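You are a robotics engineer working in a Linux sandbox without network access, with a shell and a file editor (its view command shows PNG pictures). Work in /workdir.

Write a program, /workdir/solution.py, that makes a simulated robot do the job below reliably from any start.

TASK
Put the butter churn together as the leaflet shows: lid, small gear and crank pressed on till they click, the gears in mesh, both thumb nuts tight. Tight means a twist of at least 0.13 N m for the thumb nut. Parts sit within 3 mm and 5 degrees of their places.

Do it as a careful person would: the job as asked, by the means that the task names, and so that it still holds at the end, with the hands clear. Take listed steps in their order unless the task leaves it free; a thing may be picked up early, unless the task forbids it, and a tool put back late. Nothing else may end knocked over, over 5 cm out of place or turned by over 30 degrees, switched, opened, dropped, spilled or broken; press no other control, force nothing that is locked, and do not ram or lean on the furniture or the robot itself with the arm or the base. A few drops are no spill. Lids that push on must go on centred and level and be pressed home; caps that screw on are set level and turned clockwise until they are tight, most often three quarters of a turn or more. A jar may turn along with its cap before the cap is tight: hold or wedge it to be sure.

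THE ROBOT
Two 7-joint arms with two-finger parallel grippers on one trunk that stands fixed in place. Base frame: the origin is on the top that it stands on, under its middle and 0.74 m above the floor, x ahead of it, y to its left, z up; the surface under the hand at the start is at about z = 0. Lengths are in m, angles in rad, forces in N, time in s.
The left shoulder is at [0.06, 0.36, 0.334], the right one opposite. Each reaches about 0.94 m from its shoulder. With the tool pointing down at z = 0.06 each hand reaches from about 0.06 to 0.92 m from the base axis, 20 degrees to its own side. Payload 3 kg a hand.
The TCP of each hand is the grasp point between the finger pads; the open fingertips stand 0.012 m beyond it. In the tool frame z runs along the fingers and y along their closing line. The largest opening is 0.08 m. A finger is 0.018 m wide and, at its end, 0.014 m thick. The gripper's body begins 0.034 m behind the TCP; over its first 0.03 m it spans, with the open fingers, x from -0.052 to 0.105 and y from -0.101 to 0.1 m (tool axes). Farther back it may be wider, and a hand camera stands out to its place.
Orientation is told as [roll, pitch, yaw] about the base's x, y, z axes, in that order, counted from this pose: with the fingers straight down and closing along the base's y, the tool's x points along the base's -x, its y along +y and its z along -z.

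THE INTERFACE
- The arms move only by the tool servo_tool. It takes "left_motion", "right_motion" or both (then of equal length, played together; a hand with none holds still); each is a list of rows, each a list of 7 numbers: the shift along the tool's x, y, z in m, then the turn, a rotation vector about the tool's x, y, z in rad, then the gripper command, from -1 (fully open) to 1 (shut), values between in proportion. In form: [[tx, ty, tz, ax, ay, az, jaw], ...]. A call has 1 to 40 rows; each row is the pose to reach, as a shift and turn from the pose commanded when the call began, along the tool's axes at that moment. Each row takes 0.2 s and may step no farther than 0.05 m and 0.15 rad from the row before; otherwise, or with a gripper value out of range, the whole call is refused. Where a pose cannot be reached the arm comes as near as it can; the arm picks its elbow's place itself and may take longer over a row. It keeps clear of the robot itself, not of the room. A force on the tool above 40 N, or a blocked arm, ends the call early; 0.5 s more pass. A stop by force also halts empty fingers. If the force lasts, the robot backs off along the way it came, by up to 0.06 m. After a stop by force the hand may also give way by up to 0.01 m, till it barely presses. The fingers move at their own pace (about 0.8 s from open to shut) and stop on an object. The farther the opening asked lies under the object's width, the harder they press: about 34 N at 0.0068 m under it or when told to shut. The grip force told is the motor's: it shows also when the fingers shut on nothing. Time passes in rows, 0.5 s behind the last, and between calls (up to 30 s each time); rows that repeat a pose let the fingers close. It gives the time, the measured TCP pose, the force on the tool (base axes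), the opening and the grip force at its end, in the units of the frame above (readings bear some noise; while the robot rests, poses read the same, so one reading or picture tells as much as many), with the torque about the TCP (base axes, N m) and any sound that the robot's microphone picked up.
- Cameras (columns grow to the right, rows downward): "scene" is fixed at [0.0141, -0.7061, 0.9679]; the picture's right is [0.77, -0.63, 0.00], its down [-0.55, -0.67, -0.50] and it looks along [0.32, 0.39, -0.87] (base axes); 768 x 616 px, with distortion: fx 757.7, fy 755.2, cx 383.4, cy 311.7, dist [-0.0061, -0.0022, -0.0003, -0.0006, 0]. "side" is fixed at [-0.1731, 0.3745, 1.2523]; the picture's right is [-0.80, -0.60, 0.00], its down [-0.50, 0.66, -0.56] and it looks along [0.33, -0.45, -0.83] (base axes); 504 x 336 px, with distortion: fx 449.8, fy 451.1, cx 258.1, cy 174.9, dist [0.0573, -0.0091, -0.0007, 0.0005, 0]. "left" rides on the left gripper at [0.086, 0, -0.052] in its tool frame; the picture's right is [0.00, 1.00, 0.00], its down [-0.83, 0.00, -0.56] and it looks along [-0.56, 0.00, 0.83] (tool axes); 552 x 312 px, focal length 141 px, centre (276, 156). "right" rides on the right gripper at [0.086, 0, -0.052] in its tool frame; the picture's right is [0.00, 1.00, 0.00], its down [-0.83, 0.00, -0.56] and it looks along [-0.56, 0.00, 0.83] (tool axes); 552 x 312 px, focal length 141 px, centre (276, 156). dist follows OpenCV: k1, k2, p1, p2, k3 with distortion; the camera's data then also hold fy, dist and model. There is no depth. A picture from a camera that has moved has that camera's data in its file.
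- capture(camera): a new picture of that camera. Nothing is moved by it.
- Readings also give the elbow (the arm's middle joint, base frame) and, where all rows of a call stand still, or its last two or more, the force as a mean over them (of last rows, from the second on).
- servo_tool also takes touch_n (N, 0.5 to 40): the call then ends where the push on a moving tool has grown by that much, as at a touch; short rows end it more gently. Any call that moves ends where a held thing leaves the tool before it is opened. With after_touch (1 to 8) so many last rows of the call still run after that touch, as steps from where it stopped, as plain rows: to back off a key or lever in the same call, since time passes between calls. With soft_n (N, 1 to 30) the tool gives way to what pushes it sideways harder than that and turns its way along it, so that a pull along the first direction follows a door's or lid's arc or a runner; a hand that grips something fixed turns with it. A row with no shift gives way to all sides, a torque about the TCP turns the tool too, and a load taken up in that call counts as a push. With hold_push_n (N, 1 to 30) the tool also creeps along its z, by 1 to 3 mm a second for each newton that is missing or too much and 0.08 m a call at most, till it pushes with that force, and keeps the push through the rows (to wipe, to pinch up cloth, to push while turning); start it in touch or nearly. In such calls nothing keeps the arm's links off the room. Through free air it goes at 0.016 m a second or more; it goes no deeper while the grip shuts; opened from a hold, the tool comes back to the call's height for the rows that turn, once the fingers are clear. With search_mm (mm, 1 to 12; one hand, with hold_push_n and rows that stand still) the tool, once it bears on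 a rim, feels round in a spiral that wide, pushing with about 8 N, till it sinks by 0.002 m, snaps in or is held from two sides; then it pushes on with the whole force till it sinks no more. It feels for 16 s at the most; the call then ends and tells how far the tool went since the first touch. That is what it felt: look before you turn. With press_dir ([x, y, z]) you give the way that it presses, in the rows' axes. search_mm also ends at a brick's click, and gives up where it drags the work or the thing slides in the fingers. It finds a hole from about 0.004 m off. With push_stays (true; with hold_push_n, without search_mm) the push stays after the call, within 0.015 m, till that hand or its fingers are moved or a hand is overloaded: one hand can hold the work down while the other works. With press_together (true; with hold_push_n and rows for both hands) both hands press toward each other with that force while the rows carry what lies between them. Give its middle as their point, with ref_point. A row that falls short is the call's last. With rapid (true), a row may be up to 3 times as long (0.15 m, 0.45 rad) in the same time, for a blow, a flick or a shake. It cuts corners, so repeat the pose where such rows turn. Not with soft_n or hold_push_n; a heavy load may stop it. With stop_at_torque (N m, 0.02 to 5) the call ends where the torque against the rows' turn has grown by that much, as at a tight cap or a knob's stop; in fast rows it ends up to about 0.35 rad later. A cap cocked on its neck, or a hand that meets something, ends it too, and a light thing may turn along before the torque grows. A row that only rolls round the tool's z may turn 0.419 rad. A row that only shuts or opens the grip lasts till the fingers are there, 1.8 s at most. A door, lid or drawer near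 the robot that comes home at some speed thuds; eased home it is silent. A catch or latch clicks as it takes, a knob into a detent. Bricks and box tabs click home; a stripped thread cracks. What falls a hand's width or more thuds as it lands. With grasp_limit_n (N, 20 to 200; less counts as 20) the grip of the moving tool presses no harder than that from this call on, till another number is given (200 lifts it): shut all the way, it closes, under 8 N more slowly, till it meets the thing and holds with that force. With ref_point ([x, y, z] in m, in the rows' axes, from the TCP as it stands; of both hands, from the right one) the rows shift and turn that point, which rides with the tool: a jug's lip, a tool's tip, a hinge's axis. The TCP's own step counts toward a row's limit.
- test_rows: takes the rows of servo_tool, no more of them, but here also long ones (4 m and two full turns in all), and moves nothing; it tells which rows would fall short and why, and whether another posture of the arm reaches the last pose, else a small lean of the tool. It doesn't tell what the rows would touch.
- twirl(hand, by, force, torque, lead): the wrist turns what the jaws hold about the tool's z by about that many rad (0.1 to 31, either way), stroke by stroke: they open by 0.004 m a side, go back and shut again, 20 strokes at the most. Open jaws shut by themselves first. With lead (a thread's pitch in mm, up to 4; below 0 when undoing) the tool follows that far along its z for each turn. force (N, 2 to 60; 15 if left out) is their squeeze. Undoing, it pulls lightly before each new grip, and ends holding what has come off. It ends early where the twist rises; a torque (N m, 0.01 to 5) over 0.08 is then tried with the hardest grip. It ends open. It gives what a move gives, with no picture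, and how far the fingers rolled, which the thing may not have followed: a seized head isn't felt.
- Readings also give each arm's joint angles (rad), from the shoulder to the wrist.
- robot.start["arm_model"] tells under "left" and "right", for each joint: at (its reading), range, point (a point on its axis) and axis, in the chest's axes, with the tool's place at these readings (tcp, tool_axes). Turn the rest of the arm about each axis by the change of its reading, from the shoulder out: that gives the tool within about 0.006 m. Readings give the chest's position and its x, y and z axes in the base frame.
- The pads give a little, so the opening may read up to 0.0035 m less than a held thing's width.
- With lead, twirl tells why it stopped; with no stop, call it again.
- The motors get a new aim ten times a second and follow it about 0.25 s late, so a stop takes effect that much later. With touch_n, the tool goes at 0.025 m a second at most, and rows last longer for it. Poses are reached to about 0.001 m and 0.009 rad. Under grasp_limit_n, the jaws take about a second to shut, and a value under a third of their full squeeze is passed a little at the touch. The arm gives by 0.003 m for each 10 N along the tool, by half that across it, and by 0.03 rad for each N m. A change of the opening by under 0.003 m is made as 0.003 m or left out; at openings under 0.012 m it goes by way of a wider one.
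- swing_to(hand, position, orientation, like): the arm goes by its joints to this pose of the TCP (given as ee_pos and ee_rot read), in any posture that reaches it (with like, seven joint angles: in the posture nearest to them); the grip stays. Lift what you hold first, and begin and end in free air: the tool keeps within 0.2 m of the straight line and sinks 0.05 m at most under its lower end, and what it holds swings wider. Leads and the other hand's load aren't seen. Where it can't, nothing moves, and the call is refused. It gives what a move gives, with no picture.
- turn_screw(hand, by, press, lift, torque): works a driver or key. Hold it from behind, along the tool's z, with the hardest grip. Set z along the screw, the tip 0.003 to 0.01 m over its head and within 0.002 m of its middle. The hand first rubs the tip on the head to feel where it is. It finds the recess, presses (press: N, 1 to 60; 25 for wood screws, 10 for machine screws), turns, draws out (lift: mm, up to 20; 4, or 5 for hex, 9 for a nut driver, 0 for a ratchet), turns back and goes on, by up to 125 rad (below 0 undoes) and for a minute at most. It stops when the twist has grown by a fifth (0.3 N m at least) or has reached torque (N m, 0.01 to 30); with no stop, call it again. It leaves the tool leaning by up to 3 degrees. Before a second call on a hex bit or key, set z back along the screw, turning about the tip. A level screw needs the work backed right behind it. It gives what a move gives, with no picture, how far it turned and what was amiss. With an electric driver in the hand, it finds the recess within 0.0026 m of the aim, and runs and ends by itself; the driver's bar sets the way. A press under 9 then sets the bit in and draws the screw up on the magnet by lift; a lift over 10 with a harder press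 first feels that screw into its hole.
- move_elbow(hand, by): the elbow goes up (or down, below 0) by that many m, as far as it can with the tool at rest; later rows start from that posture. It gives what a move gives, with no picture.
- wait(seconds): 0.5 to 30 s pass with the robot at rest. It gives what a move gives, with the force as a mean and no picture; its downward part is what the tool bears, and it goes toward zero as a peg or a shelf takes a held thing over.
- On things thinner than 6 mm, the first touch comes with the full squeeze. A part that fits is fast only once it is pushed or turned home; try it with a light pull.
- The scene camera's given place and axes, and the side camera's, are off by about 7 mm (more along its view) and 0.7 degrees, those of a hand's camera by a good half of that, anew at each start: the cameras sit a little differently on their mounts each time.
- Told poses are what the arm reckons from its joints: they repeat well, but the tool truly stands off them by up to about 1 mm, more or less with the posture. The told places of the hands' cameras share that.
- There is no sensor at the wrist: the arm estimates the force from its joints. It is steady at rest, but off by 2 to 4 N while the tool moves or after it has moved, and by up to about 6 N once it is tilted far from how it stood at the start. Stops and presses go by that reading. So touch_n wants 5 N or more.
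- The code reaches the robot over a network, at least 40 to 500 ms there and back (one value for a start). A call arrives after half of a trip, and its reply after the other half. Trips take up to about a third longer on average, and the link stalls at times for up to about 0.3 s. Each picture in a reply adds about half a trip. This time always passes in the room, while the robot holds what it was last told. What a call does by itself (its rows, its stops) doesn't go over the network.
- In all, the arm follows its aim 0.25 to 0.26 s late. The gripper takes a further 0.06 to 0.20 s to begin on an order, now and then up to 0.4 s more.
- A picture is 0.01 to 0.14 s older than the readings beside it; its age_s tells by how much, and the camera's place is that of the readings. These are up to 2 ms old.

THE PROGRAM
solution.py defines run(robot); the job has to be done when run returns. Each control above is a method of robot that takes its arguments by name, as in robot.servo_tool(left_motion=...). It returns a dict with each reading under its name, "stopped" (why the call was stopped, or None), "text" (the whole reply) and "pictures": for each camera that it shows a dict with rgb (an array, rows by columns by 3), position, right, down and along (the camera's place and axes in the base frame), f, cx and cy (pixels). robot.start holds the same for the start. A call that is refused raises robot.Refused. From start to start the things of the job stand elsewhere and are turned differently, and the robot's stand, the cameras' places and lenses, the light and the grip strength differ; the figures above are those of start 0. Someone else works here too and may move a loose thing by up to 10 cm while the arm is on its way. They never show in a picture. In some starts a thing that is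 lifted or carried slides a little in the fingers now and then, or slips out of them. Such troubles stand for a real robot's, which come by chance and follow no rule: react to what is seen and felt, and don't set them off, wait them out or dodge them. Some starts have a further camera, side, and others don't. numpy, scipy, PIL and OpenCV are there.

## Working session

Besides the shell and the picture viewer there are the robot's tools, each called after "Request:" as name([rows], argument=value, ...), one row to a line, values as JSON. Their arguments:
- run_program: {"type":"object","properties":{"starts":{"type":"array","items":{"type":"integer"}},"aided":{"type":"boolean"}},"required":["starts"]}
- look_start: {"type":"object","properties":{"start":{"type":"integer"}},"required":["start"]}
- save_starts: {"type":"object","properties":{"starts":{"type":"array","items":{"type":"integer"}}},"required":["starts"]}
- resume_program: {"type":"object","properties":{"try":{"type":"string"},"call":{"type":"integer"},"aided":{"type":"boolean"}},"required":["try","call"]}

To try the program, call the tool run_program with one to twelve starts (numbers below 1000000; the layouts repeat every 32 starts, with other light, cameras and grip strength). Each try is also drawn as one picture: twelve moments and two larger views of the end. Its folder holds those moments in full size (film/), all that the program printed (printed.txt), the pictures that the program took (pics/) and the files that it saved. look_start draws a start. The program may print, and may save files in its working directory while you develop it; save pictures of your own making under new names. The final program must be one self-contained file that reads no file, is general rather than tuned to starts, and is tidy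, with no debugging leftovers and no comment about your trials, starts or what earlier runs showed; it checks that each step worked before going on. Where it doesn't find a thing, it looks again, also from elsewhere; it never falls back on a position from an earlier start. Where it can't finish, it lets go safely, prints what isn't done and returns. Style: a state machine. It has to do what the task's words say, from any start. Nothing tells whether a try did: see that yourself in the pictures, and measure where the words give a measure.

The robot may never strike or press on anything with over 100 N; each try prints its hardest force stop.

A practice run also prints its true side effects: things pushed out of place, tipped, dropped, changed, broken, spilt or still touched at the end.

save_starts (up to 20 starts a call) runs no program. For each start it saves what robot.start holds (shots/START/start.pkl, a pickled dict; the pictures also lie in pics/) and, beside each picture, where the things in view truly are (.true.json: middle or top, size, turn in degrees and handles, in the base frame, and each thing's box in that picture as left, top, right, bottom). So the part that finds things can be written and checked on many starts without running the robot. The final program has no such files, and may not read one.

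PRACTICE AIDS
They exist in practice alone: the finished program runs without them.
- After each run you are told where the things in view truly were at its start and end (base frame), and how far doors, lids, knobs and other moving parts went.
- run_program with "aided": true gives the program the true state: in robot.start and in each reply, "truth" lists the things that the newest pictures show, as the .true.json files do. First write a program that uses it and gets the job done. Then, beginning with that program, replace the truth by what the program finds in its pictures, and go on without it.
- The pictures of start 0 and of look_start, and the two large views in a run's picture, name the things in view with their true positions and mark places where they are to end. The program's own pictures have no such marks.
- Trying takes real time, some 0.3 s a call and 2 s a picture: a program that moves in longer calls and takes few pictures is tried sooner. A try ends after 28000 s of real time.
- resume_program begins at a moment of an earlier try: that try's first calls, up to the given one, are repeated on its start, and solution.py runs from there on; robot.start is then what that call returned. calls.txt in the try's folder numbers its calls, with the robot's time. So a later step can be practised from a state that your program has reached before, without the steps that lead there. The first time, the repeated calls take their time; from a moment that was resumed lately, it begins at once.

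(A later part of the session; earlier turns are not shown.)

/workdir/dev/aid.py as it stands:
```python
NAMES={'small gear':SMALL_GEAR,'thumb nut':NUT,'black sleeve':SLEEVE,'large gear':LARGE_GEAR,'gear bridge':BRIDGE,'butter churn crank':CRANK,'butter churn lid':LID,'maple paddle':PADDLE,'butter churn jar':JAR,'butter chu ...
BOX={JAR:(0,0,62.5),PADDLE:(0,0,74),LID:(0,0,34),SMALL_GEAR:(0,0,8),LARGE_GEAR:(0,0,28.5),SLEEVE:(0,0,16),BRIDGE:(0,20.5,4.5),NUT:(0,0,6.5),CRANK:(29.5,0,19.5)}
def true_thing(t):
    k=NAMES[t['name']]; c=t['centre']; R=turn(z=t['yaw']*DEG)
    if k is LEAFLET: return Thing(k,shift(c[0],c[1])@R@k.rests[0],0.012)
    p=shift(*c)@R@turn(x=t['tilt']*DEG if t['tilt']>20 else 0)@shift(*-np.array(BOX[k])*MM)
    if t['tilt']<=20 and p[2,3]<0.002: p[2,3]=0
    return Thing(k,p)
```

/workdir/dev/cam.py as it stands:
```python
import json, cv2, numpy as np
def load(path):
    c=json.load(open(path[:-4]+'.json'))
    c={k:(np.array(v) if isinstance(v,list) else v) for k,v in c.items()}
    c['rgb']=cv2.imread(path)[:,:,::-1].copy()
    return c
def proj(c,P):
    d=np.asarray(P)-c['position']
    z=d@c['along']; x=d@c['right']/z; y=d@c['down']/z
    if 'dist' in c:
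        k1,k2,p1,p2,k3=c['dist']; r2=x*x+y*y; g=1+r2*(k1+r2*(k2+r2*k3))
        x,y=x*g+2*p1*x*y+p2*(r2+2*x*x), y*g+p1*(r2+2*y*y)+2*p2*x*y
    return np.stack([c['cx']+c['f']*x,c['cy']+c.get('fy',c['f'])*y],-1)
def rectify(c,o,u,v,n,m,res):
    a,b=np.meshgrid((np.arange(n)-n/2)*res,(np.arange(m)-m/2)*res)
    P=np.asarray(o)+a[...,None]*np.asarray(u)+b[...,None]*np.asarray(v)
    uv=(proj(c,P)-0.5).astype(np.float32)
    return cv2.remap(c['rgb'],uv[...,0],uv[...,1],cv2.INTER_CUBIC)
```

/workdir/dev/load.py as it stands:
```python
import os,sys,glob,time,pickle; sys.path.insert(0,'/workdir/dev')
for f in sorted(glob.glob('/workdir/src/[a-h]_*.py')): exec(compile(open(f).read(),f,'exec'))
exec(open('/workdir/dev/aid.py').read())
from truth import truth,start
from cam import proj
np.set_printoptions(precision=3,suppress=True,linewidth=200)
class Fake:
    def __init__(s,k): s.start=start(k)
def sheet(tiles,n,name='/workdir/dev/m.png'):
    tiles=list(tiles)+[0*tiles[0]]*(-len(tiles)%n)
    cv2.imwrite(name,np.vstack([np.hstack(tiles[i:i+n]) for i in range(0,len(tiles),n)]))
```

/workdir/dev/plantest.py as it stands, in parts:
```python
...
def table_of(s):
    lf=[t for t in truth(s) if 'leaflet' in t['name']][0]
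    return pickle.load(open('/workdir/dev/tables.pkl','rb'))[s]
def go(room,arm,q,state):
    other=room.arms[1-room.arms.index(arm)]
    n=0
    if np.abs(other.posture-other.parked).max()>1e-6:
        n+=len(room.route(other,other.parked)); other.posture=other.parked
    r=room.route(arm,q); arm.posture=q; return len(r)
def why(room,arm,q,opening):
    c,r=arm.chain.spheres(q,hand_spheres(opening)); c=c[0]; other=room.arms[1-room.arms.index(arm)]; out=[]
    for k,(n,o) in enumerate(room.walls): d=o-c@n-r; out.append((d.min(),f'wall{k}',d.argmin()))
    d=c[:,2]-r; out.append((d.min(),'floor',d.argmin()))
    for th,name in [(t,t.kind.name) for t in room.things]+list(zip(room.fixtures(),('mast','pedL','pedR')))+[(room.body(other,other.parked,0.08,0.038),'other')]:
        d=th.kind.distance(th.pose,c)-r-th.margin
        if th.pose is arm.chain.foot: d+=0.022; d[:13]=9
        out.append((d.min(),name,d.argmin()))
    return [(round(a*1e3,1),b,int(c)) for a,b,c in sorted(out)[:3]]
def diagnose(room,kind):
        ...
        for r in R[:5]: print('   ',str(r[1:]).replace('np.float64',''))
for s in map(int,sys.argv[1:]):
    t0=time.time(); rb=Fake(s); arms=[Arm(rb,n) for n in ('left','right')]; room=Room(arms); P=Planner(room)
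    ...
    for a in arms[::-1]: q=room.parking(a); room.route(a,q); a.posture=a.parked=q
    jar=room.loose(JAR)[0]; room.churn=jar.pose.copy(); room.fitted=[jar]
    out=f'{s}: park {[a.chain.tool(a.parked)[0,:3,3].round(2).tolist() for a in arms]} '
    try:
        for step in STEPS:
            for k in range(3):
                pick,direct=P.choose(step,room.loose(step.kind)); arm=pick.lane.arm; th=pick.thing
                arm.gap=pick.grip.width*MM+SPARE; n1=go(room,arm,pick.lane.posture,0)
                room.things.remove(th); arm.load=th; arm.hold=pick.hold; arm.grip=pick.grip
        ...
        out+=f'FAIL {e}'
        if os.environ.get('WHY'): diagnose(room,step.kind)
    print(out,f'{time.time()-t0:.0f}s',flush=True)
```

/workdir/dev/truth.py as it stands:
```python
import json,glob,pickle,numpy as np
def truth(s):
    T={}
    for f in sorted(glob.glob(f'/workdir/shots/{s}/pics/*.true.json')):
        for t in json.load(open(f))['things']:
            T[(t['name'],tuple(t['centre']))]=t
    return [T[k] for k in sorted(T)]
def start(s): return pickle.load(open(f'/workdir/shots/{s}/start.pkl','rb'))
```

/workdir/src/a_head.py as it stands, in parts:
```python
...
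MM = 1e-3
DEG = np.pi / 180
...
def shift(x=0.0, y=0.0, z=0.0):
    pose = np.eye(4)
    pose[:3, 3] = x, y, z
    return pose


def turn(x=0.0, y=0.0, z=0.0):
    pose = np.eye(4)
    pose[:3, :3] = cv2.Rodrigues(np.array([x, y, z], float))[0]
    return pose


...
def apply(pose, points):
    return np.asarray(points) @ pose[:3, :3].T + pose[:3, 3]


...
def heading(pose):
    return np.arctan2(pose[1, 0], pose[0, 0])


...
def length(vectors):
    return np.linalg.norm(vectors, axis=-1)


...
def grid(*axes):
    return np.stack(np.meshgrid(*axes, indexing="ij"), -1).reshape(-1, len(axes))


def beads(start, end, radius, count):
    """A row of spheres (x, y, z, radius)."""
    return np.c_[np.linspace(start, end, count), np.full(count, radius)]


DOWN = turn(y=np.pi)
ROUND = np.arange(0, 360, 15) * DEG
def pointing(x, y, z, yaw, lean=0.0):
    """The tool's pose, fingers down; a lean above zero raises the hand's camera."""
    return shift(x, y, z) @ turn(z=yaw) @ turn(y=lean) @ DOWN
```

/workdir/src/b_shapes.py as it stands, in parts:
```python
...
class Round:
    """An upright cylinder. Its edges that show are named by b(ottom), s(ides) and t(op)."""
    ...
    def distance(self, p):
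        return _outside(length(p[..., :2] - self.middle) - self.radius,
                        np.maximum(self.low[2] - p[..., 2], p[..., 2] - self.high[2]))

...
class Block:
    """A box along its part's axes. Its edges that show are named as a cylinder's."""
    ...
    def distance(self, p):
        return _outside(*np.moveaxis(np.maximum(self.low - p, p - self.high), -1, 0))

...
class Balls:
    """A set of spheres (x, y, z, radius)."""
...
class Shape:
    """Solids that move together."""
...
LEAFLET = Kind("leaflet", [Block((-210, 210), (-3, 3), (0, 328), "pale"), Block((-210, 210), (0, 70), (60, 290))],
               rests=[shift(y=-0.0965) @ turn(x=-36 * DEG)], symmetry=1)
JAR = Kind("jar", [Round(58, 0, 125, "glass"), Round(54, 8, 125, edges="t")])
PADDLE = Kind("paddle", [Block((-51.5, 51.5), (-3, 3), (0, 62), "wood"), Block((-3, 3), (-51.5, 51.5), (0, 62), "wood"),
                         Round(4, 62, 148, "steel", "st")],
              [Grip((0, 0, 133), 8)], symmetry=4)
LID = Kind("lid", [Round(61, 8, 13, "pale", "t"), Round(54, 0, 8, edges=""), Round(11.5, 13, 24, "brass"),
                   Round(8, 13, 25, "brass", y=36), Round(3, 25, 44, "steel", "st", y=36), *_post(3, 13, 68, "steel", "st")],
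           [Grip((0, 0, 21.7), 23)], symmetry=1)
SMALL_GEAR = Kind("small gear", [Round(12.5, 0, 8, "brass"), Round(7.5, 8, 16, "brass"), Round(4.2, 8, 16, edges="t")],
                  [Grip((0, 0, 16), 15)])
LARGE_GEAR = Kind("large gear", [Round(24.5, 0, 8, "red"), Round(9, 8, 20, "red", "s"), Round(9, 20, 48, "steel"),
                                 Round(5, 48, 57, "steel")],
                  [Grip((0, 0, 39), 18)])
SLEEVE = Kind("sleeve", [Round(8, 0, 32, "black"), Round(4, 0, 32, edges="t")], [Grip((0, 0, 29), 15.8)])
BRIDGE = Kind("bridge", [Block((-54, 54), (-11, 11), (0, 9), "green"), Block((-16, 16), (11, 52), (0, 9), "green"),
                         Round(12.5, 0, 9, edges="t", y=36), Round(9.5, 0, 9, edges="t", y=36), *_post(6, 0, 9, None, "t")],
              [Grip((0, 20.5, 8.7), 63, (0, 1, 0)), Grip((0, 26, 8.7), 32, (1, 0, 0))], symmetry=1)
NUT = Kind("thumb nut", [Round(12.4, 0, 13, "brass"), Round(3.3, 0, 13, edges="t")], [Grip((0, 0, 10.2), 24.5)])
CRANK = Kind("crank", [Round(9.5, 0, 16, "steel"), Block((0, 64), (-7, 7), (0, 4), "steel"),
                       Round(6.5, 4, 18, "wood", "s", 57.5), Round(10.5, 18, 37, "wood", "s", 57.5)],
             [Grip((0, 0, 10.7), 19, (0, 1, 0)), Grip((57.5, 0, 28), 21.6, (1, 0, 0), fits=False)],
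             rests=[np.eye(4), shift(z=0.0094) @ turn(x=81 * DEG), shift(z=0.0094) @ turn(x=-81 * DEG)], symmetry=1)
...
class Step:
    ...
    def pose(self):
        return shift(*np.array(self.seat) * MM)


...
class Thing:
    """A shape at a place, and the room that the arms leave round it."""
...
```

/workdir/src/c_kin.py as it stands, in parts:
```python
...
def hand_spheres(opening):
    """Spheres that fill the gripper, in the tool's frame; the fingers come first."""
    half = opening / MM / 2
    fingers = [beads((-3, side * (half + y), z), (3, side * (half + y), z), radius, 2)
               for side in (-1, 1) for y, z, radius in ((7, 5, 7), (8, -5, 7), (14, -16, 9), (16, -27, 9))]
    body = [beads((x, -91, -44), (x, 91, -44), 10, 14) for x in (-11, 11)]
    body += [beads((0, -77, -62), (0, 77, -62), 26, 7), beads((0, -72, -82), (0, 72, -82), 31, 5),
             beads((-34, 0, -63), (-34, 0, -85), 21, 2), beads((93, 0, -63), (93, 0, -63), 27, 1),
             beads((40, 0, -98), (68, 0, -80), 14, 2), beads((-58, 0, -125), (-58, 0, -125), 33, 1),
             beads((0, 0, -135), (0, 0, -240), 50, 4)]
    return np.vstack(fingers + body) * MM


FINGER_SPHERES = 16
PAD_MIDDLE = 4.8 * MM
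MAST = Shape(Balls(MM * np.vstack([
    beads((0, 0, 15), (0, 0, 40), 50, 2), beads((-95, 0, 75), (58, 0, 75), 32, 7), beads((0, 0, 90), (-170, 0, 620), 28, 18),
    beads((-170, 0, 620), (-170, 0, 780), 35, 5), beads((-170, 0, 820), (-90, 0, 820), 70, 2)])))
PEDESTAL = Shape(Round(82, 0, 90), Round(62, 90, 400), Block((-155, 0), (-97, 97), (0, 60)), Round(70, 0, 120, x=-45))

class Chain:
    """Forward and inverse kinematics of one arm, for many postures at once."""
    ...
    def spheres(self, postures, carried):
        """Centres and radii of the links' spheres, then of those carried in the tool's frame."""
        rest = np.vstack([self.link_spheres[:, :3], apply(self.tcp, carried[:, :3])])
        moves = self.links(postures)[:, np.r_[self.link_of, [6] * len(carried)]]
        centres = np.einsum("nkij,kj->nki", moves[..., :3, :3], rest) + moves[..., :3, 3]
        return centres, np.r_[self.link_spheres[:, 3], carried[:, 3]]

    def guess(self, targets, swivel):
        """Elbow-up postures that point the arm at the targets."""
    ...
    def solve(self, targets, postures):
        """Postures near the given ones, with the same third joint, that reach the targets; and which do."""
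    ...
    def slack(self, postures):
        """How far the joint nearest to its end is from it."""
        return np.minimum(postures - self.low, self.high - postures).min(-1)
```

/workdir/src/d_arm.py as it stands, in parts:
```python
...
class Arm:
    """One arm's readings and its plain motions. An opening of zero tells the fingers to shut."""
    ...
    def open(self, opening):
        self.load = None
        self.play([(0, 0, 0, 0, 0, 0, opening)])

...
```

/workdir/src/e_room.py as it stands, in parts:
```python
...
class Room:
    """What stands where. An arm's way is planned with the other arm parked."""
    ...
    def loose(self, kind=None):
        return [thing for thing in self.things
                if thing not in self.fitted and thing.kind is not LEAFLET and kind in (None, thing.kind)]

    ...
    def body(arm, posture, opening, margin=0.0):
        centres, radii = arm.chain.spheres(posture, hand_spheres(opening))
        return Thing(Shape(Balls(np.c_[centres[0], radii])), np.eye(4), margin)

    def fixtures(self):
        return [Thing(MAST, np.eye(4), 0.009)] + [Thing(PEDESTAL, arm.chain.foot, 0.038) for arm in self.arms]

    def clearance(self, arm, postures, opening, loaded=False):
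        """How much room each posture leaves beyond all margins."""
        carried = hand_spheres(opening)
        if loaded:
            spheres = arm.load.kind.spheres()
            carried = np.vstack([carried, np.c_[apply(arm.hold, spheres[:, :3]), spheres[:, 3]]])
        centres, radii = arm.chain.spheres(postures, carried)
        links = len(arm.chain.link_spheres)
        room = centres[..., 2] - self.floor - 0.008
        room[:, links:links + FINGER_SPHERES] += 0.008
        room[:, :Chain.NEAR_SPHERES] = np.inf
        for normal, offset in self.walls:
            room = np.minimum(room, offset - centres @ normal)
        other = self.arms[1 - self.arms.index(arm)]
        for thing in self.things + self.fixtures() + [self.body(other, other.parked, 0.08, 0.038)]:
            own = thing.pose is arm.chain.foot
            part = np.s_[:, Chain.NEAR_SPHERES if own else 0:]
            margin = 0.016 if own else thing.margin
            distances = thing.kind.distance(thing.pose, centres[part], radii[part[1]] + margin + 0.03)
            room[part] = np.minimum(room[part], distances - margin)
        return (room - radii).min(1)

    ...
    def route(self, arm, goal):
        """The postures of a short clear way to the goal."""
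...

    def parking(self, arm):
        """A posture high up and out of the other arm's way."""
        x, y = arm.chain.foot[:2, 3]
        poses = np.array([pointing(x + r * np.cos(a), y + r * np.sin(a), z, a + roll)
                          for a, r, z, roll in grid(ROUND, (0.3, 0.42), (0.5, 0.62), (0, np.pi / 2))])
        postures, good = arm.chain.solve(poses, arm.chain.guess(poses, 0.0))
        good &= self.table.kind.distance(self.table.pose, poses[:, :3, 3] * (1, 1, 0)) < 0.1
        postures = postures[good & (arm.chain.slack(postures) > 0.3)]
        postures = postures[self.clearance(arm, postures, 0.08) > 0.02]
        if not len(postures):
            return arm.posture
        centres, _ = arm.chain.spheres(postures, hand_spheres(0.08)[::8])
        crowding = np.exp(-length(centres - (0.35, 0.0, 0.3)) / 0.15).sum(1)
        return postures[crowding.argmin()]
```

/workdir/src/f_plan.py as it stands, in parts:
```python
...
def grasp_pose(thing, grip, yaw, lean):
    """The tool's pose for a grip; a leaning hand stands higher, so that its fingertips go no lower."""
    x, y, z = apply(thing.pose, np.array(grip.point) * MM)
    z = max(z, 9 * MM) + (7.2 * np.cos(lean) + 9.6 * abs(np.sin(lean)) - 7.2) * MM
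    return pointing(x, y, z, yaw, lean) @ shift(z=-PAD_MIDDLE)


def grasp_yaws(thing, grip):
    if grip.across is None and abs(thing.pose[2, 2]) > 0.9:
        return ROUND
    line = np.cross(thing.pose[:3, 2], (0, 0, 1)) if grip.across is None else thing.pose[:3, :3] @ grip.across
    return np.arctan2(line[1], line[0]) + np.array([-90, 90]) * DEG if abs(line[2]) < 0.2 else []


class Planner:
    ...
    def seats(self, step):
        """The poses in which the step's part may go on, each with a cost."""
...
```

View /workdir/dev/m.png

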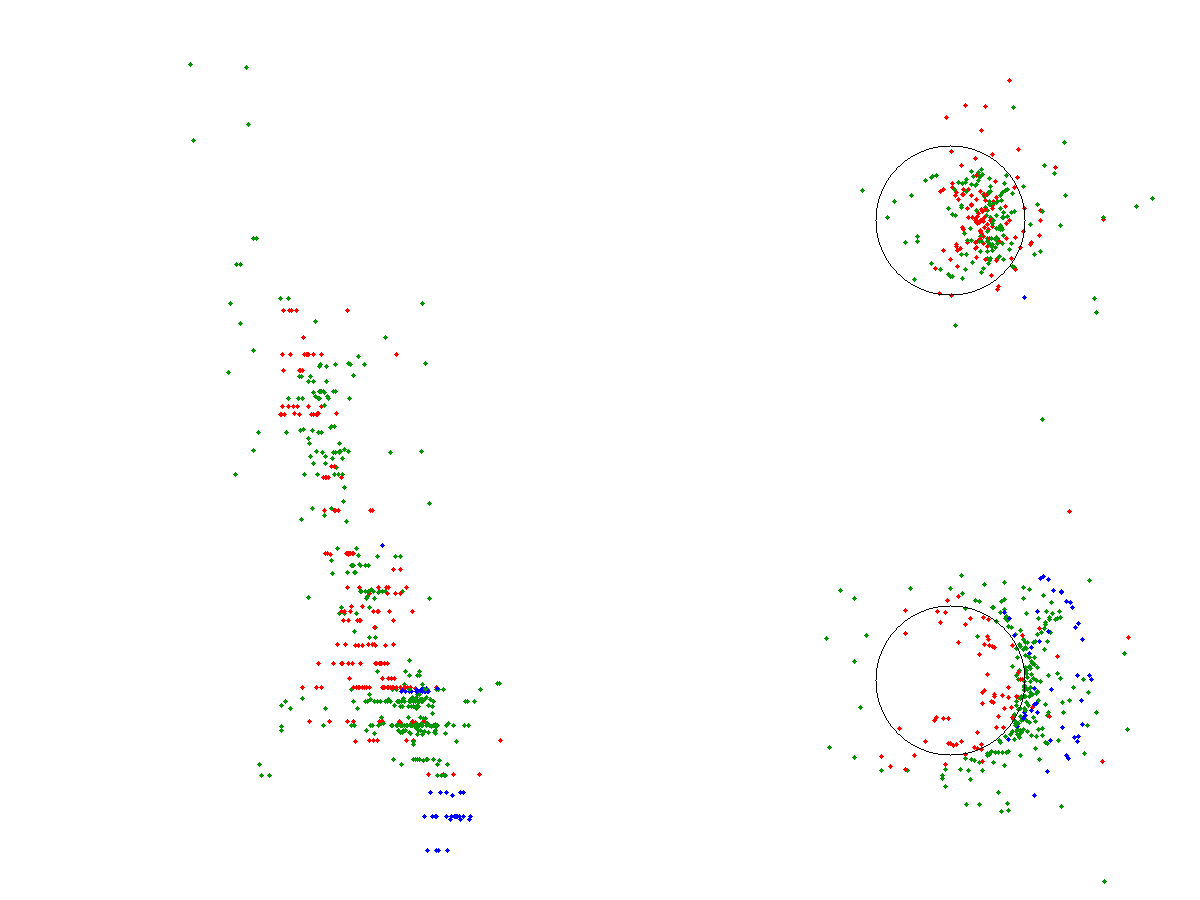

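```bash
cd /workdir && export OMP_NUM_THREADS=1 && python - <<'E'
import re
s=open('src/c_kin.py').read()
a=s.index("    body = [beads((x, -91"); b=s.index("FINGER_SPHERES = 16")
s=s[:a]+'''    body = [beads((x, -91, -44), (x, 91, -44), 10, 14) for x in (-9, 9)]
    body += [beads((0, -80, -62), (0, 80, -62), 23, 8), beads((0, -77, -82), (0, 77, -82), 27, 7),
             beads((-38, 0, -57), (-38, 0, -80), 19, 2), beads((92, 0, -65), (92, 0, -65), 21, 1),
             beads((40, 0, -98), (68, 0, -80), 12, 2), beads((0, -58, -125), (0, 58, -125), 29, 2),
             beads((0, 0, -135), (0, 0, -240), 47, 4)]
    return np.vstack(fingers + body) * MM


'''+s[b:]
a=s.index("MAST = "); b=s.index("PEDESTAL =")
s=s[:a]+'''MAST = Shape(Round(52, 0, 35), Block((-35, 35), (-35, 35), (0, 82)), Balls(MM * np.vstack([
    beads((4, 0, 90), (-150, 0, 620), 19, 30), beads((-170, 0, 620), (-170, 0, 780), 35, 5),
    beads((-170, 0, 820), (-90, 0, 820), 70, 2)])))
'''+s[b:]
open('src/c_kin.py','w').write(s)
s=open('src/e_room.py').read()
s=s.replace("Thing(MAST, np.eye(4), 0.009)","Thing(MAST, np.eye(4), 0.006)")
open('src/e_room.py','w').write(s)
E
cat > dev/t6.py <<'E'
exec(open('/workdir/dev/load.py').read())
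S=pickle.load(open('dev/contacts.pkl','rb')); rb=Fake(28); A={n:Arm(rb,n) for n in ('left','right')}
for n,why in (('left','the other arm'),('left',"the robot's body"),('right',"the robot's body")):
    SS=[s for s in S if s[0]==n and s[1]!=(0,0) and s[5]==why]
    c,r=A[n].chain.spheres(np.array([s[3] for s in SS]),hand_spheres(0.03)); c=c[:,13:]; r=r[13:]
    d=PEDESTAL.distance(A['right'].chain.foot,c)-r; k=d.argmin(1); z=c[np.arange(len(c)),k,2]; d=d.min(1)*1e3
    for lo,hi in ((0,.07),(.07,.1),(.1,.14),(.14,.2),(.2,.26),(.26,.5)):
        m=(z>=lo)&(z<hi)
        if m.any(): print(n,why,lo,hi,m.sum(),np.percentile(d[m],[0,25,50,75,90,100]).round())
E
python dev/t6.py; WHY=1 python dev/plantest.py 28 0 1
```

```text
left the other arm 0.07 0.1 19 [19. 22. 29. 35. 39. 47.]
left the other arm 0.1 0.14 7 [28. 29. 42. 47. 55. 66.]
left the other arm 0.14 0.2 9 [25. 58. 64. 66. 76. 80.]
left the other arm 0.2 0.26 34 [ 2. 30. 50. 64. 77. 80.]
left the other arm 0.26 0.5 32 [ 17.  55.  64.  77.  89. 111.]
left the robot's body 0 0.07 8 [ 2. 17. 22. 25. 29. 33.]
left the robot's body 0.07 0.1 38 [15. 20. 22. 24. 25. 27.]
left the robot's body 0.1 0.14 7 [25. 28. 30. 36. 40. 44.]
left the robot's body 0.14 0.2 10 [ 26.  41.  43.  44.  58. 171.]
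left the robot's body 0.2 0.26 7 [ 23. 158. 185. 187. 189. 191.]
left the robot's body 0.26 0.5 1 [100. 100. 100. 100. 100. 100.]
right the robot's body 0 0.07 4 [ 4.  6. 18. 31. 33. 34.]
right the robot's body 0.07 0.1 10 [ 4. 21. 23. 31. 39. 40.]
right the robot's body 0.1 0.14 3 [27. 28. 29. 29. 29. 29.]
right the robot's body 0.14 0.2 1 [37. 37. 37. 37. 37. 37.]
right the robot's body 0.2 0.26 4 [16. 16. 19. 24. 28. 31.]
28: park [[-0.15, 0.72, 0.62], [0.27, -0.72, 0.62]] padL~(15,15)<2,1> padL lidL smaR larR sleR sleR briL~(15,15)<4,2> briL<2,1> thuL[5.0]<1,2> thuL~(-15,-15)<2,2> thuL[5.2] craR~(-30,51) craR<2,1>  7s
0: park [[0.35, 0.44, 0.62], [-0.05, -0.77, 0.62]] padL lidL smaR~(0,-0) smaL larR~(0,-0) larL sleL sleL briR~(15,15) briL thuR~(0,-0) thuL[1.0] thuR~(0,-0) thuL[1.6] craR~(-30,51) craL  7s
paddle [0.19  0.132 0.   ] left 67
    (75, -15, 0.01, [((5.7), 'paddle', 19), ((77.8), 'pedL', 14), ((106.9), 'large gear', 79)])
    (90, -15, 0.05, [((5.7), 'paddle', 19), ((79.3), 'pedL', 14), ((98.6), 'large gear', 79)])
    (105, -15, 0.06, [((5.7), 'paddle', 19), ((78.1), 'pedL', 14), ((97.0), 'large gear', 79)])
    (120, -15, 0.07, [((5.7), 'paddle', 27), ((74.1), 'pedL', 14), ((102.0), 'large gear', 79)])
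    (135, -15, 0.06, [((5.7), 'paddle', 27), ((67.2), 'pedL', 14), ((106.8), 'leaflet', 48)])
paddle [0.19  0.132 0.   ] right 163
    (0, 0, 0.67, [((5.8), 'paddle', 26), ((32.4), 'other', 83), ((72.2), 'pedL', 76)])
    (15, 0, 0.67, [((5.8), 'paddle', 26), ((27.0), 'other', 83), ((61.9), 'pedL', 76)])
    (30, 0, 0.67, [((5.8), 'paddle', 26), ((26.4), 'other', 83), ((58.4), 'pedL', 76)])
    (45, 0, 0.67, [((5.8), 'paddle', 26), ((30.7), 'other', 83), ((62.2), 'pedL', 76)])
    (60, 0, 0.67, [((5.8), 'paddle', 26), ((39.3), 'other', 83), ((72.8), 'pedL', 76)])
1: park [[-0.15, 0.15, 0.62], [0.27, -0.72, 0.62]] FAIL no arm can take the paddle 6s
```

```bash
cd /workdir && export OMP_NUM_THREADS=1 && python - <<'E'
s=open('dev/plantest.py').read()
s=s.replace("for s in map(int,sys.argv[1:]):",'''def diagfit(room,P,step):
    th=Thing(step.kind,np.eye(4)); print('churn',room.churn[:3,3].round(3))
    for arm in room.arms:
      for grip in step.kind.grips:
        if not grip.fits: continue
        R=[]
        for yaw in grasp_yaws(th,grip)[::12 if grip.across is None else 1]:
          for seat,_ in P.seats(step):
            for sw in (0,0.5,-0.5):
              W=[]
              for rise in (0,(step.entry-step.seat[2])*MM+LOOK_RISE):
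                T=(shift(z=rise)@seat@grasp_pose(th,grip,yaw,0))[None]; q,ok=arm.chain.solve(T,arm.chain.guess(T,sw))
                W.append((why(room,arm,q,grip.width*MM+SPARE)[0] if ok[0] else (-999,'ik',0),round(float(arm.chain.slack(q)[0]),2)))
              R.append((min(W[0][0][0],W[1][0][0]),round(heading(T[0]@DOWN)/DEG),sw,W))
        R.sort(key=lambda r:-r[0]); print('fit',arm.name)
        for r in R[:4]: print('   ',str(r[1:]).replace('np.float64',''))
for s in map(int,sys.argv[1:]):''')
s=s.replace("diagnose(room,step.kind)\n    print","diagnose(room,step.kind) if os.environ['WHY']=='1' else diagfit(room,P,step)\n    print")
open('dev/plantest.py','w').write(s)
s=open('src/e_room.py').read()
s=s.replace("crowding = np.exp(-length(centres - (0.35, 0.0, 0.3)) / 0.15).sum(1)","crowding = sum(np.exp(-length(centres - (x, 0.0, 0.4)) / 0.15).sum(1) for x in (0.0, 0.35))")
open('src/e_room.py','w').write(s)
E
WHY=2 python dev/plantest.py 1; python dev/plantest.py $(seq 2 16) > /tmp/a.txt & python dev/plantest.py $(seq 17 31) > /tmp/b.txt; wait; cat /tmp/a.txt /tmp/b.txt | sed 's/park.*\]\] //'
```

```text
churn [ 0.179 -0.23   0.   ]
fit left
    (-155, 0, [(((-34.3), 'other', 86), 1.01), (((-36.5), 'other', 77), 1.1)])
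    (-155, 0.5, [(((-34.3), 'other', 86), 1.02), (((-36.5), 'other', 77), 1.1)])
    (-155, -0.5, [(((-34.2), 'other', 86), 1.01), (((-36.5), 'other', 77), 1.02)])
    (-155, 0, [(((-34.3), 'other', 86), 1.01), (((-36.5), 'other', 77), 1.1)])
fit right
    (160, 0, [((-999, 'ik', 0), 0.0), ((-999, 'ik', 0), 0.0)])
    (160, 0.5, [((-999, 'ik', 0), 0.0), ((-999, 'ik', 0), 0.0)])
    (160, -0.5, [((-999, 'ik', 0), 0.0), ((-999, 'ik', 0), 0.0)])
    (175, 0, [((-999, 'ik', 0), 0.0), ((-999, 'ik', 0), 0.0)])
1: park [[0.35, 0.28, 0.62], [0.27, -0.72, 0.62]] FAIL no arm can take the paddle 6s
2: padL lidL smaL larL sleL sleL briL~(-15,-15)<1,2> briL<1,2> thuR[5.2] thuR[5.2]<2,1> FAIL no arm can take the crank 10s
3: padL lidL smaR FAIL no clear way for the left arm 3s
4: padL lidR smaR larL sleL sleL briR thuR[5.2] thuR~(-15,-15) thuR[5.0] craR~(-30,51) craR  2s
5: padL<2,1> lidL smaR larR sleR sleL~(15,15)<1,2> sleL<2,1> briL~(15,15)<1,2> briL<3,2> thuL[5.0] thuL~(30,30)<1,2> thuL[5.0]<2,1> craL~(-30,51)<1,3> craL<2,2>  3s
6: padL lidL smaL larL sleL sleR~(-15,-15) sleR FAIL no arm can take the bridge 2s
7: FAIL no arm can take the paddle 3s
8: padL lidL smaR larL sleL sleL briL thuR[5.0] thuR~(-15,-15) thuR[5.2] craR~(-30,51) craR  3s
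9: padL lidR smaL larL sleL sleL briL thuR[5.0] FAIL no arm can take the thumb nut 2s
10: padL lidR~(0,-0) lidL smaL larL sleL sleL briR~(-15,-15) briL thuR~(0,-0) thuL[3.9] thuR~(-15,-15) thuL[5.0] craR~(-30,51)<1,2> craL  4s
11: padL lidR~(0,-0) lidL smaL larL sleL sleL briL thuR~(0,-0) thuL[3.9] thuR~(-15,-15) thuL[3.9] craR~(45,-36) craR  3s
12: padL<3,1> lidL smaL larL sleR<4,1> FAIL no arm can take the sleeve 2s
17: padL lidR smaL larL sleL sleL briR~(45,45) briR<2,1> thuR~(30,30) thuR[5.5]<2,1> thuR~(30,30) thuR[5.5]<2,1> craR~(45,-36) craR  5sTraceback (most recent call last):
  File "/workdir/dev/plantest.py", line 62, in <module>
    for a in arms[::-1]: q=room.parking(a); room.route(a,q); a.posture=a.parked=q
                                            ~~~~~~~~~~^^^^^
  File "e_room", line 141, in route
Trouble: no clear way for the left arm
Traceback (most recent call last):
  File "/workdir/dev/plantest.py", line 62, in <module>
    for a in arms[::-1]: q=room.parking(a); room.route(a,q); a.posture=a.parked=q
                                            ~~~~~~~~~~^^^^^
  File "e_room", line 141, in route
Trouble: no clear way for the left arm
```

```bash
cd /workdir && export OMP_NUM_THREADS=1 && cat > dev/t6.py <<'E'
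exec(open('/workdir/dev/load.py').read())
S=pickle.load(open('dev/contacts.pkl','rb')); rb=Fake(28); A={n:Arm(rb,n) for n in ('left','right')}
SS=[s for s in S if s[0]=='left' and s[1]!=(0,0) and s[5]=='the other arm']
c,r=A['left'].chain.spheres(np.array([s[3] for s in SS]),hand_spheres(0.03))
B=Room.body(A['right'],SS[0][4],0.03); print(SS[0][4])
b=B.kind.solids[0]
D=np.stack([length(c[:,:,None]-b.centres)-b.radii-r[:,None]])[0]
dp=(PEDESTAL.distance(A['right'].chain.foot,c)-r)
for k in np.argsort(np.minimum(D.min((1,2)),dp.min(1)))[::3]:
    i,j=np.unravel_index(D[k].argmin(),D[k].shape); print('body',round(D[k].min()*1e3),i-18,j,(c[k,i]*1e3).round(),' ped',round(dp[k].min()*1e3),dp[k].argmin()-18,(c[k,dp[k].argmin()]*1e3).round())
print(b.centres[:10],b.radii[:10])
E
python dev/t6.py
```

```text
[-0.937 -0.365 -0.012  1.761 -0.009  1.745  0.049]
body -3 64 2 [ 172. -266.  291.]  ped 31 30 [ 145. -301.  215.]
body 1 64 2 [ 150. -244.  291.]  ped 33 30 [ 113. -269.  215.]
body 2 64 2 [ 194. -268.  325.]  ped 63 52 [ 193. -287.  282.]
body 3 61 2 [ 152. -270.  272.]  ped 46 61 [ 152. -270.  272.]
body 5 69 2 [ 116. -253.  241.]  ped 12 69 [ 116. -253.  241.]
body 7 64 2 [  86. -226.  325.]  ped 30 52 [  76. -242.  282.]
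body 9 69 2 [ 216. -334.  273.]  ped 22 59 [ 182. -350.   90.]
body 9 60 2 [ 178. -271.  287.]  ped 61 59 [ 172. -272.  265.]
body 10 69 2 [ 176. -252.  256.]  ped 22 59 [ 158. -285.   73.]
body 11 69 2 [ 177. -251.  256.]  ped 23 59 [ 144. -269.   73.]
body 11 64 2 [ 176. -284.  258.]  ped 27 52 [ 141. -277.  228.]
body 12 60 2 [  65. -257.  287.]  ped 17 59 [  66. -262.  265.]
body 13 64 2 [ 139. -218.  325.]  ped 57 52 [ 124. -229.  282.]
body 13 69 2 [ 205. -250.  285.]  ped 49 59 [ 168. -258.  102.]
body 14 64 2 [ 221. -322.  325.]  ped 59 52 [ 205. -331.  282.]
body 15 69 2 [  73. -203.  340.]  ped 25 16 [   6. -265.  144.]
body 16 64 2 [ 204. -258.  325.]  ped 72 52 [ 185. -257.  282.]
body 16 61 2 [ 133. -249.  265.]  ped 50 61 [ 133. -249.  265.]
body 17 69 2 [ 207. -252.  277.]  ped 29 44 [ 116. -241.  105.]
body 18 67 2 [ 220. -247.  340.]  ped 80 52 [ 149. -217.  252.]
body 18 69 2 [ 114. -191.  340.]  ped 58 59 [  99. -227.  157.]
body 19 67 2 [  93. -193.  340.]  ped 30 52 [  35. -244.  252.]
body 20 66 2 [ 189. -212.  335.]  ped 78 59 [ 167. -243.  257.]
body 21 67 2 [ 118. -189.  340.]  ped 62 59 [ 103. -224.  227.]
body 21 67 2 [ 140. -191.  340.]  ped 51 52 [  69. -220.  252.]
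body 22 66 2 [ 160. -196.  335.]  ped 74 59 [ 138. -226.  257.]
body 22 68 2 [ 203. -226.  368.]  ped 79 69 [ 194. -228.  402.]
body 24 68 2 [ 169. -202.  368.]  ped 65 52 [  86. -209.  249.]
body 25 69 2 [ 250. -306.  340.]  ped 32 61 [ 158. -300.  165.]
body 46 -1 2 [ 247. -246.  256.]  ped 28 52 [ 172. -285.  104.]
body 35 69 2 [ 253. -308.  378.]  ped 91 69 [ 253. -308.  378.]
body 42 69 2 [ 253. -255.  340.]  ped 59 52 [ 200. -310.  182.]
body 44 -1 2 [ 266. -250.  307.]  ped 111 -1 [ 266. -250.  307.]
body 58 69 2 [ 281. -291.  340.]  ped 64 61 [ 207. -344.  165.]
[[ 0.004 -0.402  0.334]
 [ 0.06  -0.36   0.334]
 [ 0.117 -0.319  0.334]
 [ 0.04  -0.333  0.422]
 [ 0.029 -0.318  0.472]
 [ 0.018 -0.303  0.521]
 [ 0.007 -0.287  0.57 ]
 [-0.011 -0.367  0.658]
 [ 0.038 -0.332  0.659]
 [ 0.087 -0.297  0.659]] [0.062 0.062 0.062 0.062 0.062 0.062 0.062 0.06  0.06  0.06 ]
```

```bash
cd /workdir && export OMP_NUM_THREADS=1 && python - <<'E'
s=open('src/e_room.py').read()
s=s.replace("Thing(PEDESTAL, arm.chain.foot, 0.038)","Thing(PEDESTAL, arm.chain.foot, 0.027)")
s=s.replace("self.body(other, other.parked, 0.08, 0.038)","self.body(other, other.parked, 0.08, 0.024)")
s=s.replace("""            own = thing.pose is arm.chain.foot
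            part = np.s_[:, Chain.NEAR_SPHERES if own else 0:]
            margin = 0.016 if own else thing.margin
            distances = thing.kind.distance(thing.pose, centres[part], radii[part[1]] + margin + 0.03)
            room[part] = np.minimum(room[part], distances - margin)
""","""            part = np.s_[:, Chain.NEAR_SPHERES if thing.pose is arm.chain.foot else 0:]
            distances = thing.kind.distance(thing.pose, centres[part], radii[part[1]] + thing.margin + 0.03)
            room[part] = np.minimum(room[part], distances - thing.margin)
""")
a=s.index("    def parking")
s=s[:a]+'''    def parkings(self, arm, busy):
        """Postures high up, sorted by how far they keep from the middle and from the space above the busy places."""
        x, y = arm.chain.foot[:2, 3]
        poses = np.array([pointing(x + r * np.cos(a), y + r * np.sin(a), z, a + roll)
                          for a, r, z, roll in grid(ROUND, (0.3, 0.45), (0.5, 0.62), (0, np.pi / 2))])
        postures, good = arm.chain.solve(poses, arm.chain.guess(poses, 0.0))
        good &= self.table.kind.distance(self.table.pose, poses[:, :3, 3] * (1, 1, 0)) < 0.3
        postures = postures[good & (arm.chain.slack(postures) > 0.2)]
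        postures = postures[self.clearance(arm, postures, 0.08) > 0.02]
        centres, _ = arm.chain.spheres(postures, hand_spheres(0.08)[::8])
        crowding = sum(np.exp(-length(centres - (x, 0.0, 0.4)) / 0.15).sum(1) for x in (0.0, 0.35))
        for place in busy:
            crowding += 200 * np.exp(-length(centres[..., :2] - place[:2]) / 0.04).sum(1)
        return postures[crowding.argsort()]
'''
open('src/e_room.py','w').write(s)
s=open('dev/plantest.py').read()
s=s.replace("0.08,0.038)","0.08,0.024)").replace("d+=0.022; ","")
s=s.replace("""    for a in arms[::-1]: q=room.parking(a); room.route(a,q); a.posture=a.parked=q
    jar=room.loose(JAR)[0];""","""    jar=room.loose(JAR)[0]
    for a in arms[::-1]:
        q=room.parkings(a,[jar.pose[:3,3]])[0]
        try: room.route(a,q)
        except Trouble: print(s,'noroute',a.name,why(room,a,a.posture,0.08),why(room,a,q,0.08),a.posture.round(2),q.round(2))
        a.posture=a.parked=q
   """)
s=s.replace("    r=room.route(arm,q); arm.posture=q","""    try: r=room.route(arm,q)
    except Trouble: print('noroute',arm.name,why(room,arm,arm.posture,arm.gap),why(room,arm,q,arm.gap),arm.posture.round(2),q.round(2)); raise
    arm.posture=q""")
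open('dev/plantest.py','w').write(s)
E
cat > dev/pt.sh <<'E'
export OMP_NUM_THREADS=1; cd /workdir
python dev/plantest.py $(seq 0 15) > /tmp/a.txt 2>&1 & python dev/plantest.py $(seq 16 31) > /tmp/b.txt 2>&1; wait; cat /tmp/a.txt /tmp/b.txt | sed 's/park.*\]\] //; s/np.float64//g'
E
bash dev/pt.sh
```

```text
0: padL lidL<2,2> smaR~(0,-0)<2,1> smaL larR~(0,-0)<2,1> larL sleL sleL briR~(15,15) briL thuR~(0,-0) thuL[1.0]<1,2> thuR~(0,-0) thuL[1.6] craR~(-30,51) craL  6s
1 noroute left [((55.0), 'wall0', 16), ((118.2), 'leaflet', 26), ((193.5), 'wall1', 2)] [((47.8), 'wall0', 6), ((61.2), 'mast', 16), ((91.3), 'wall1', 70)] [ 0.57  0.19  0.07  1.75 -0.01  1.2   0.65] [ 2.62 -0.66  0.    1.93 -0.    1.87 -0.  ]
1: FAIL no arm can take the paddle 4s
noroute left [((21.7), 'wall1', 16), ((214.0), 'wall0', 70), ((237.0), 'mast', 0)] [((12.5), 'lid', 70), ((12.6), 'other', 87), ((16.2), 'jar', 70)] [-0.26 -0.24  0.    1.58 -0.    1.8   1.57] [ 1.24  1.27  0.    0.86 -0.98  0.65 -1.66]
2: padL lidL smaL larL sleL sleL briL~(-15,-15)<1,2> briL thuR[5.2] thuR[5.2]<2,1> FAIL no clear way for the left arm 4s
3 noroute left [((79.8), 'wall0', 16), ((131.6), 'leaflet', 26), ((224.2), 'wall1', 2)] [((61.3), 'mast', 16), ((69.1), 'wall0', 6), ((119.4), 'wall1', 70)] [ 0.61  0.18  0.04  1.75 -0.01  1.21  0.65] [ 2.62 -0.66  0.    1.93 -0.    1.87  0.  ]
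noroute left [((2.7), 'mast', 15), ((166.5), 'wall1', 0), ((197.0), 'pedL', 13)] [((94.5), 'lid', 26), ((116.6), 'other', 79), ((116.9), 'small gear', 27)] [ 2.39 -0.02  0.    2.41 -0.    0.75  1.08] [ 1.06  0.13  0.    2.02 -0.    0.99  1.45]
3: padL<3,1> lidL smaR larL~(-15,-15)<4,5> FAIL no clear way for the left arm 8s
4: padL lidR smaR larL sleL sleL briR thuR[5.2] thuR~(-15,-15) thuR[5.0] craR~(-30,51) craR  2s
5: padL<2,1> lidL smaR larR sleR sleL~(15,15)<2,3> sleL<2,1> briL~(15,15)<1,2> briL<3,1> thuL[5.0] thuL~(30,30) thuL[5.0]<2,2> craL~(-30,51)<1,3> craL<2,1>  5s
6: padL lidL smaL larL sleL sleR~(-15,-15) sleR FAIL no arm can take the bridge 2s
Traceback (most recent call last):
  File "/workdir/dev/plantest.py", line 66, in <module>
    q=room.parkings(a,[jar.pose[:3,3]])[0]
      ~~~~~~~~~~~~~~~~~~~~~~~~~~~~~~~~~^^^
IndexError: index 0 is out of bounds for axis 0 with size 0
16: padL lidR smaL larL sleL sleL briL thuR[5.5] thuR~(30,30) thuR[5.2] craR~(-15,56)<1,3> craR  4s
17: padL lidR smaL larL sleL sleL briL~(-15,-15)<1,2> briL thuR~(30,30) thuR[5.5]<2,1> thuR~(30,30) thuR[5.5]<2,1> craR~(45,-36) craR<2,1>  6s
18 noroute left [((90.5), 'wall1', 2), ((91.7), 'wall0', 9), ((202.1), 'leaflet', 47)] [((20.6), 'wall1', 70), ((40.7), 'wall0', 6), ((61.1), 'mast', 16)] [ 0.05  0.26  0.86  1.77 -0.21  1.21  0.96] [ 2.62 -0.66  0.    1.93 -0.    1.87  0.  ]
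noroute left [((20.6), 'wall1', 70), ((40.7), 'wall0', 6), ((61.1), 'mast', 16)] [((120.1), 'wall1', 6), ((122.1), 'wall0', 2), ((151.0), 'paddle', 26)] [ 2.62 -0.66  0.    1.93 -0.    1.87  0.  ] [ 0.93 -0.07  0.    2.19 -0.    1.02 -0.11]
18: FAIL no clear way for the left arm 4s
19: padR<4,1> lidR smaR larR~(-15,-15)<1,2> larR sleR sleR~(30,30) sleR briL<4,1> thuL[5.0] thuL~(-15,-15) thuL[5.0] craR~(-30,51)<3,1> craR  5s
20 noroute left [((105.7), 'wall1', 2), ((111.9), 'wall0', 16), ((168.9), 'leaflet', 26)] [((41.8), 'wall1', 70), ((47.9), 'wall0', 6), ((61.1), 'mast', 16)] [-0.07  0.12  0.86  1.89 -0.1   1.18  0.83] [ 2.62 -0.66  0.    1.93  0.    1.87 -0.  ]
noroute left [((41.8), 'wall1', 70), ((47.9), 'wall0', 6), ((61.1), 'mast', 16)] [((47.3), 'other', 78), ((94.4), 'pedR', 86), ((96.0), 'lid', 19)] [ 2.62 -0.66  0.    1.93  0.    1.87 -0.  ] [ 1.25  0.49  0.    1.57 -0.25  1.22 -1.01]
20: padR lidR FAIL no clear way for the left arm 3s
21 noroute left [((118.2), 'wall0', 16), ((155.5), 'leaflet', 26), ((228.0), 'mast', 0)] [((61.3), 'mast', 16), ((76.1), 'wall0', 6), ((126.4), 'wall1', 70)] [ 0.65  0.32  0.07  1.57 -0.02  1.25  0.73] [ 2.62 -0.66  0.    1.93  0.    1.87 -0.  ]
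noroute left [((61.3), 'mast', 16), ((76.1), 'wall0', 6), ((126.4), 'wall1', 70)] [((151.0), 'paddle', 18), ((157.1), 'wall0', 2), ((210.6), 'leaflet', 61)] [ 2.62 -0.66  0.    1.93  0.    1.87 -0.  ] [0.89 0.4  0.   1.56 0.   1.18 0.11]
21: padR~(0,-0) FAIL no clear way for the left arm 4s
22 noroute left [((59.2), 'wall0', 16), ((110.8), 'leaflet', 26), ((138.3), 'wall1', 2)] [((34.7), 'wall1', 70), ((47.8), 'wall0', 6), ((61.2), 'mast', 16)] [ 0.59  0.36  0.08  1.51 -0.03  1.27  0.67] [ 2.62 -0.66  0.    1.93  0.    1.87 -0.  ]
noroute left [((34.7), 'wall1', 70), ((47.8), 'wall0', 6), ((61.2), 'mast', 16)] [((13.5), 'other', 77), ((63.3), 'pedR', 70), ((118.8), 'wall1', 0)] [ 2.62 -0.66  0.    1.93  0.    1.87 -0.  ] [ 1.27  0.54  0.    1.34 -0.    1.26 -1.08]
22: FAIL no clear way for the left arm 4s
23: padL lidR smaR larR sleL sleR<3,1> briL thuL~(15,15) thuL[5.0] thuL~(-15,-15) thuL[5.2] craR~(-30,51) craR  3s
24: padL lidR smaL larL sleL sleL briL thuL[3.9] thuR[5.5] craR~(-15,56)<1,2> craR  2s
25: padL lidR~(0,-0)<4,1> lidL smaL<2,2> larL sleL sleL<1,2> briL<3,2> thuR~(30,30)<3,1> thuL[1.8] thuR~(45,45)<4,1> thuL[1.3]<1,2> craR~(-30,51)<5,2> craL  9s
26 noroute left [((95.7), 'wall0', 16), ((142.0), 'leaflet', 26), ((142.8), 'wall1', 2)] [((39.8), 'wall1', 70), ((61.0), 'mast', 16), ((64.0), 'wall0', 6)] [ 0.62  0.16  0.07  1.79 -0.01  1.19  0.7 ] [ 2.62 -0.66  0.    1.93  0.    1.87  0.  ]
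26: FAIL no arm can take the paddle 4s
27: padL lidR~(0,-0) lidL smaL larL sleL sleL briR~(30,30) briL thuL[5.0] thuR~(30,30) thuL[5.0] craR~(-30,51) craL  5s
28: padL~(15,15)<2,1> padL lidL smaL larL sleL sleL briL~(15,15) briL thuL[5.0] thuL[5.5] craR~(-30,51)<4,1> craR  8s
29 noroute left [((99.7), 'other', 7), ((123.5), 'wall0', 16), ((173.8), 'wall1', 2)] [((54.9), 'wall0', 6), ((61.3), 'mast', 16), ((62.9), 'wall1', 70)] [ 0.7   0.37  0.08  1.46 -0.03  1.32  0.77] [ 2.62 -0.66  0.    1.93  0.    1.87 -0.  ]
29: FAIL no arm can take the paddle 6s
30 noroute left [((103.1), 'other', 7), ((105.9), 'wall1', 2), ((120.2), 'wall0', 16)] [((26.0), 'mast', 86), ((45.2), 'wall1', 0), ((51.5), 'wall0', 6)] [ 0.66  0.39  0.12  1.47 -0.05  1.29  0.79] [ 2.36 -0.66  0.    1.93  0.    1.87 -0.  ]
noroute left [((26.0), 'mast', 86), ((45.2), 'wall1', 0), ((51.5), 'wall0', 6)] [((59.4), 'other', 11), ((96.8), 'wall1', 0), ((139.9), 'wall0', 2)] [ 2.36 -0.66  0.    1.93  0.    1.87 -0.  ] [1.06 0.13 0.   1.94 0.   1.07 0.01]
30: FAIL no clear way for the left arm 2s
31: padL lidL smaL larL sleL sleL<1,2> briL<2,1> thuR~(0,-0) thuL[4.2] thuR~(0,-0) thuL[4.2] craR~(45,-36) craR  5s
```

```bash
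cd /workdir && export OMP_NUM_THREADS=1 && cat > dev/lay2.py <<'E'
exec(open('/workdir/dev/load.py').read())
T=pickle.load(open('dev/tables.pkl','rb')); tiles=[]
COL={JAR:(200,200,0),PADDLE:(0,160,220),LID:(160,160,160),SMALL_GEAR:(0,200,255),LARGE_GEAR:(0,0,255),SLEEVE:(0,0,0),BRIDGE:(0,140,0),NUT:(0,120,180),CRANK:(255,0,255),LEAFLET:(200,150,150)}
def px(p): return (int(230-p[1]*220),int(250-p[0]*220))
for s in map(int,sys.argv[1:]):
    im=np.full((380,460,3),255,np.uint8); cx,cy,yaw,hx,hy=T[s]; P=shift(cx,cy)@turn(z=yaw)
    cv2.polylines(im,[np.array([px(apply(P,(a*hx,b*hy,0))) for a,b in ((1,1),(1,-1),(-1,-1),(-1,1))])],True,(255,100,0))
    cv2.polylines(im,[np.array([px(apply(P,(a*(hx+.02),b*(hy+.15),0))) for a,b in ((-1,1),(1,1),(1,-1),(-1,-1))])],False,(0,0,0))
    for p,r in (((0,0),.05),((.06,.36),.08),((.06,-.36),.08)): cv2.circle(im,px(p),int(r*220),(0,0,0),1)
    for t in truth(s):
        th=true_thing(t)
        for sp in th.kind.spheres(): cv2.circle(im,px(apply(th.pose,sp[:3])),max(2,int(sp[3]*180)),COL[th.kind],-1)
    cv2.putText(im,str(s),(5,20),0,0.7,(0,0,0),2); tiles.append(im)
sheet(tiles,3)
E
python dev/lay2.py 1 7 26 29 6 2 3 9 12
```

```text
(no output)
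```

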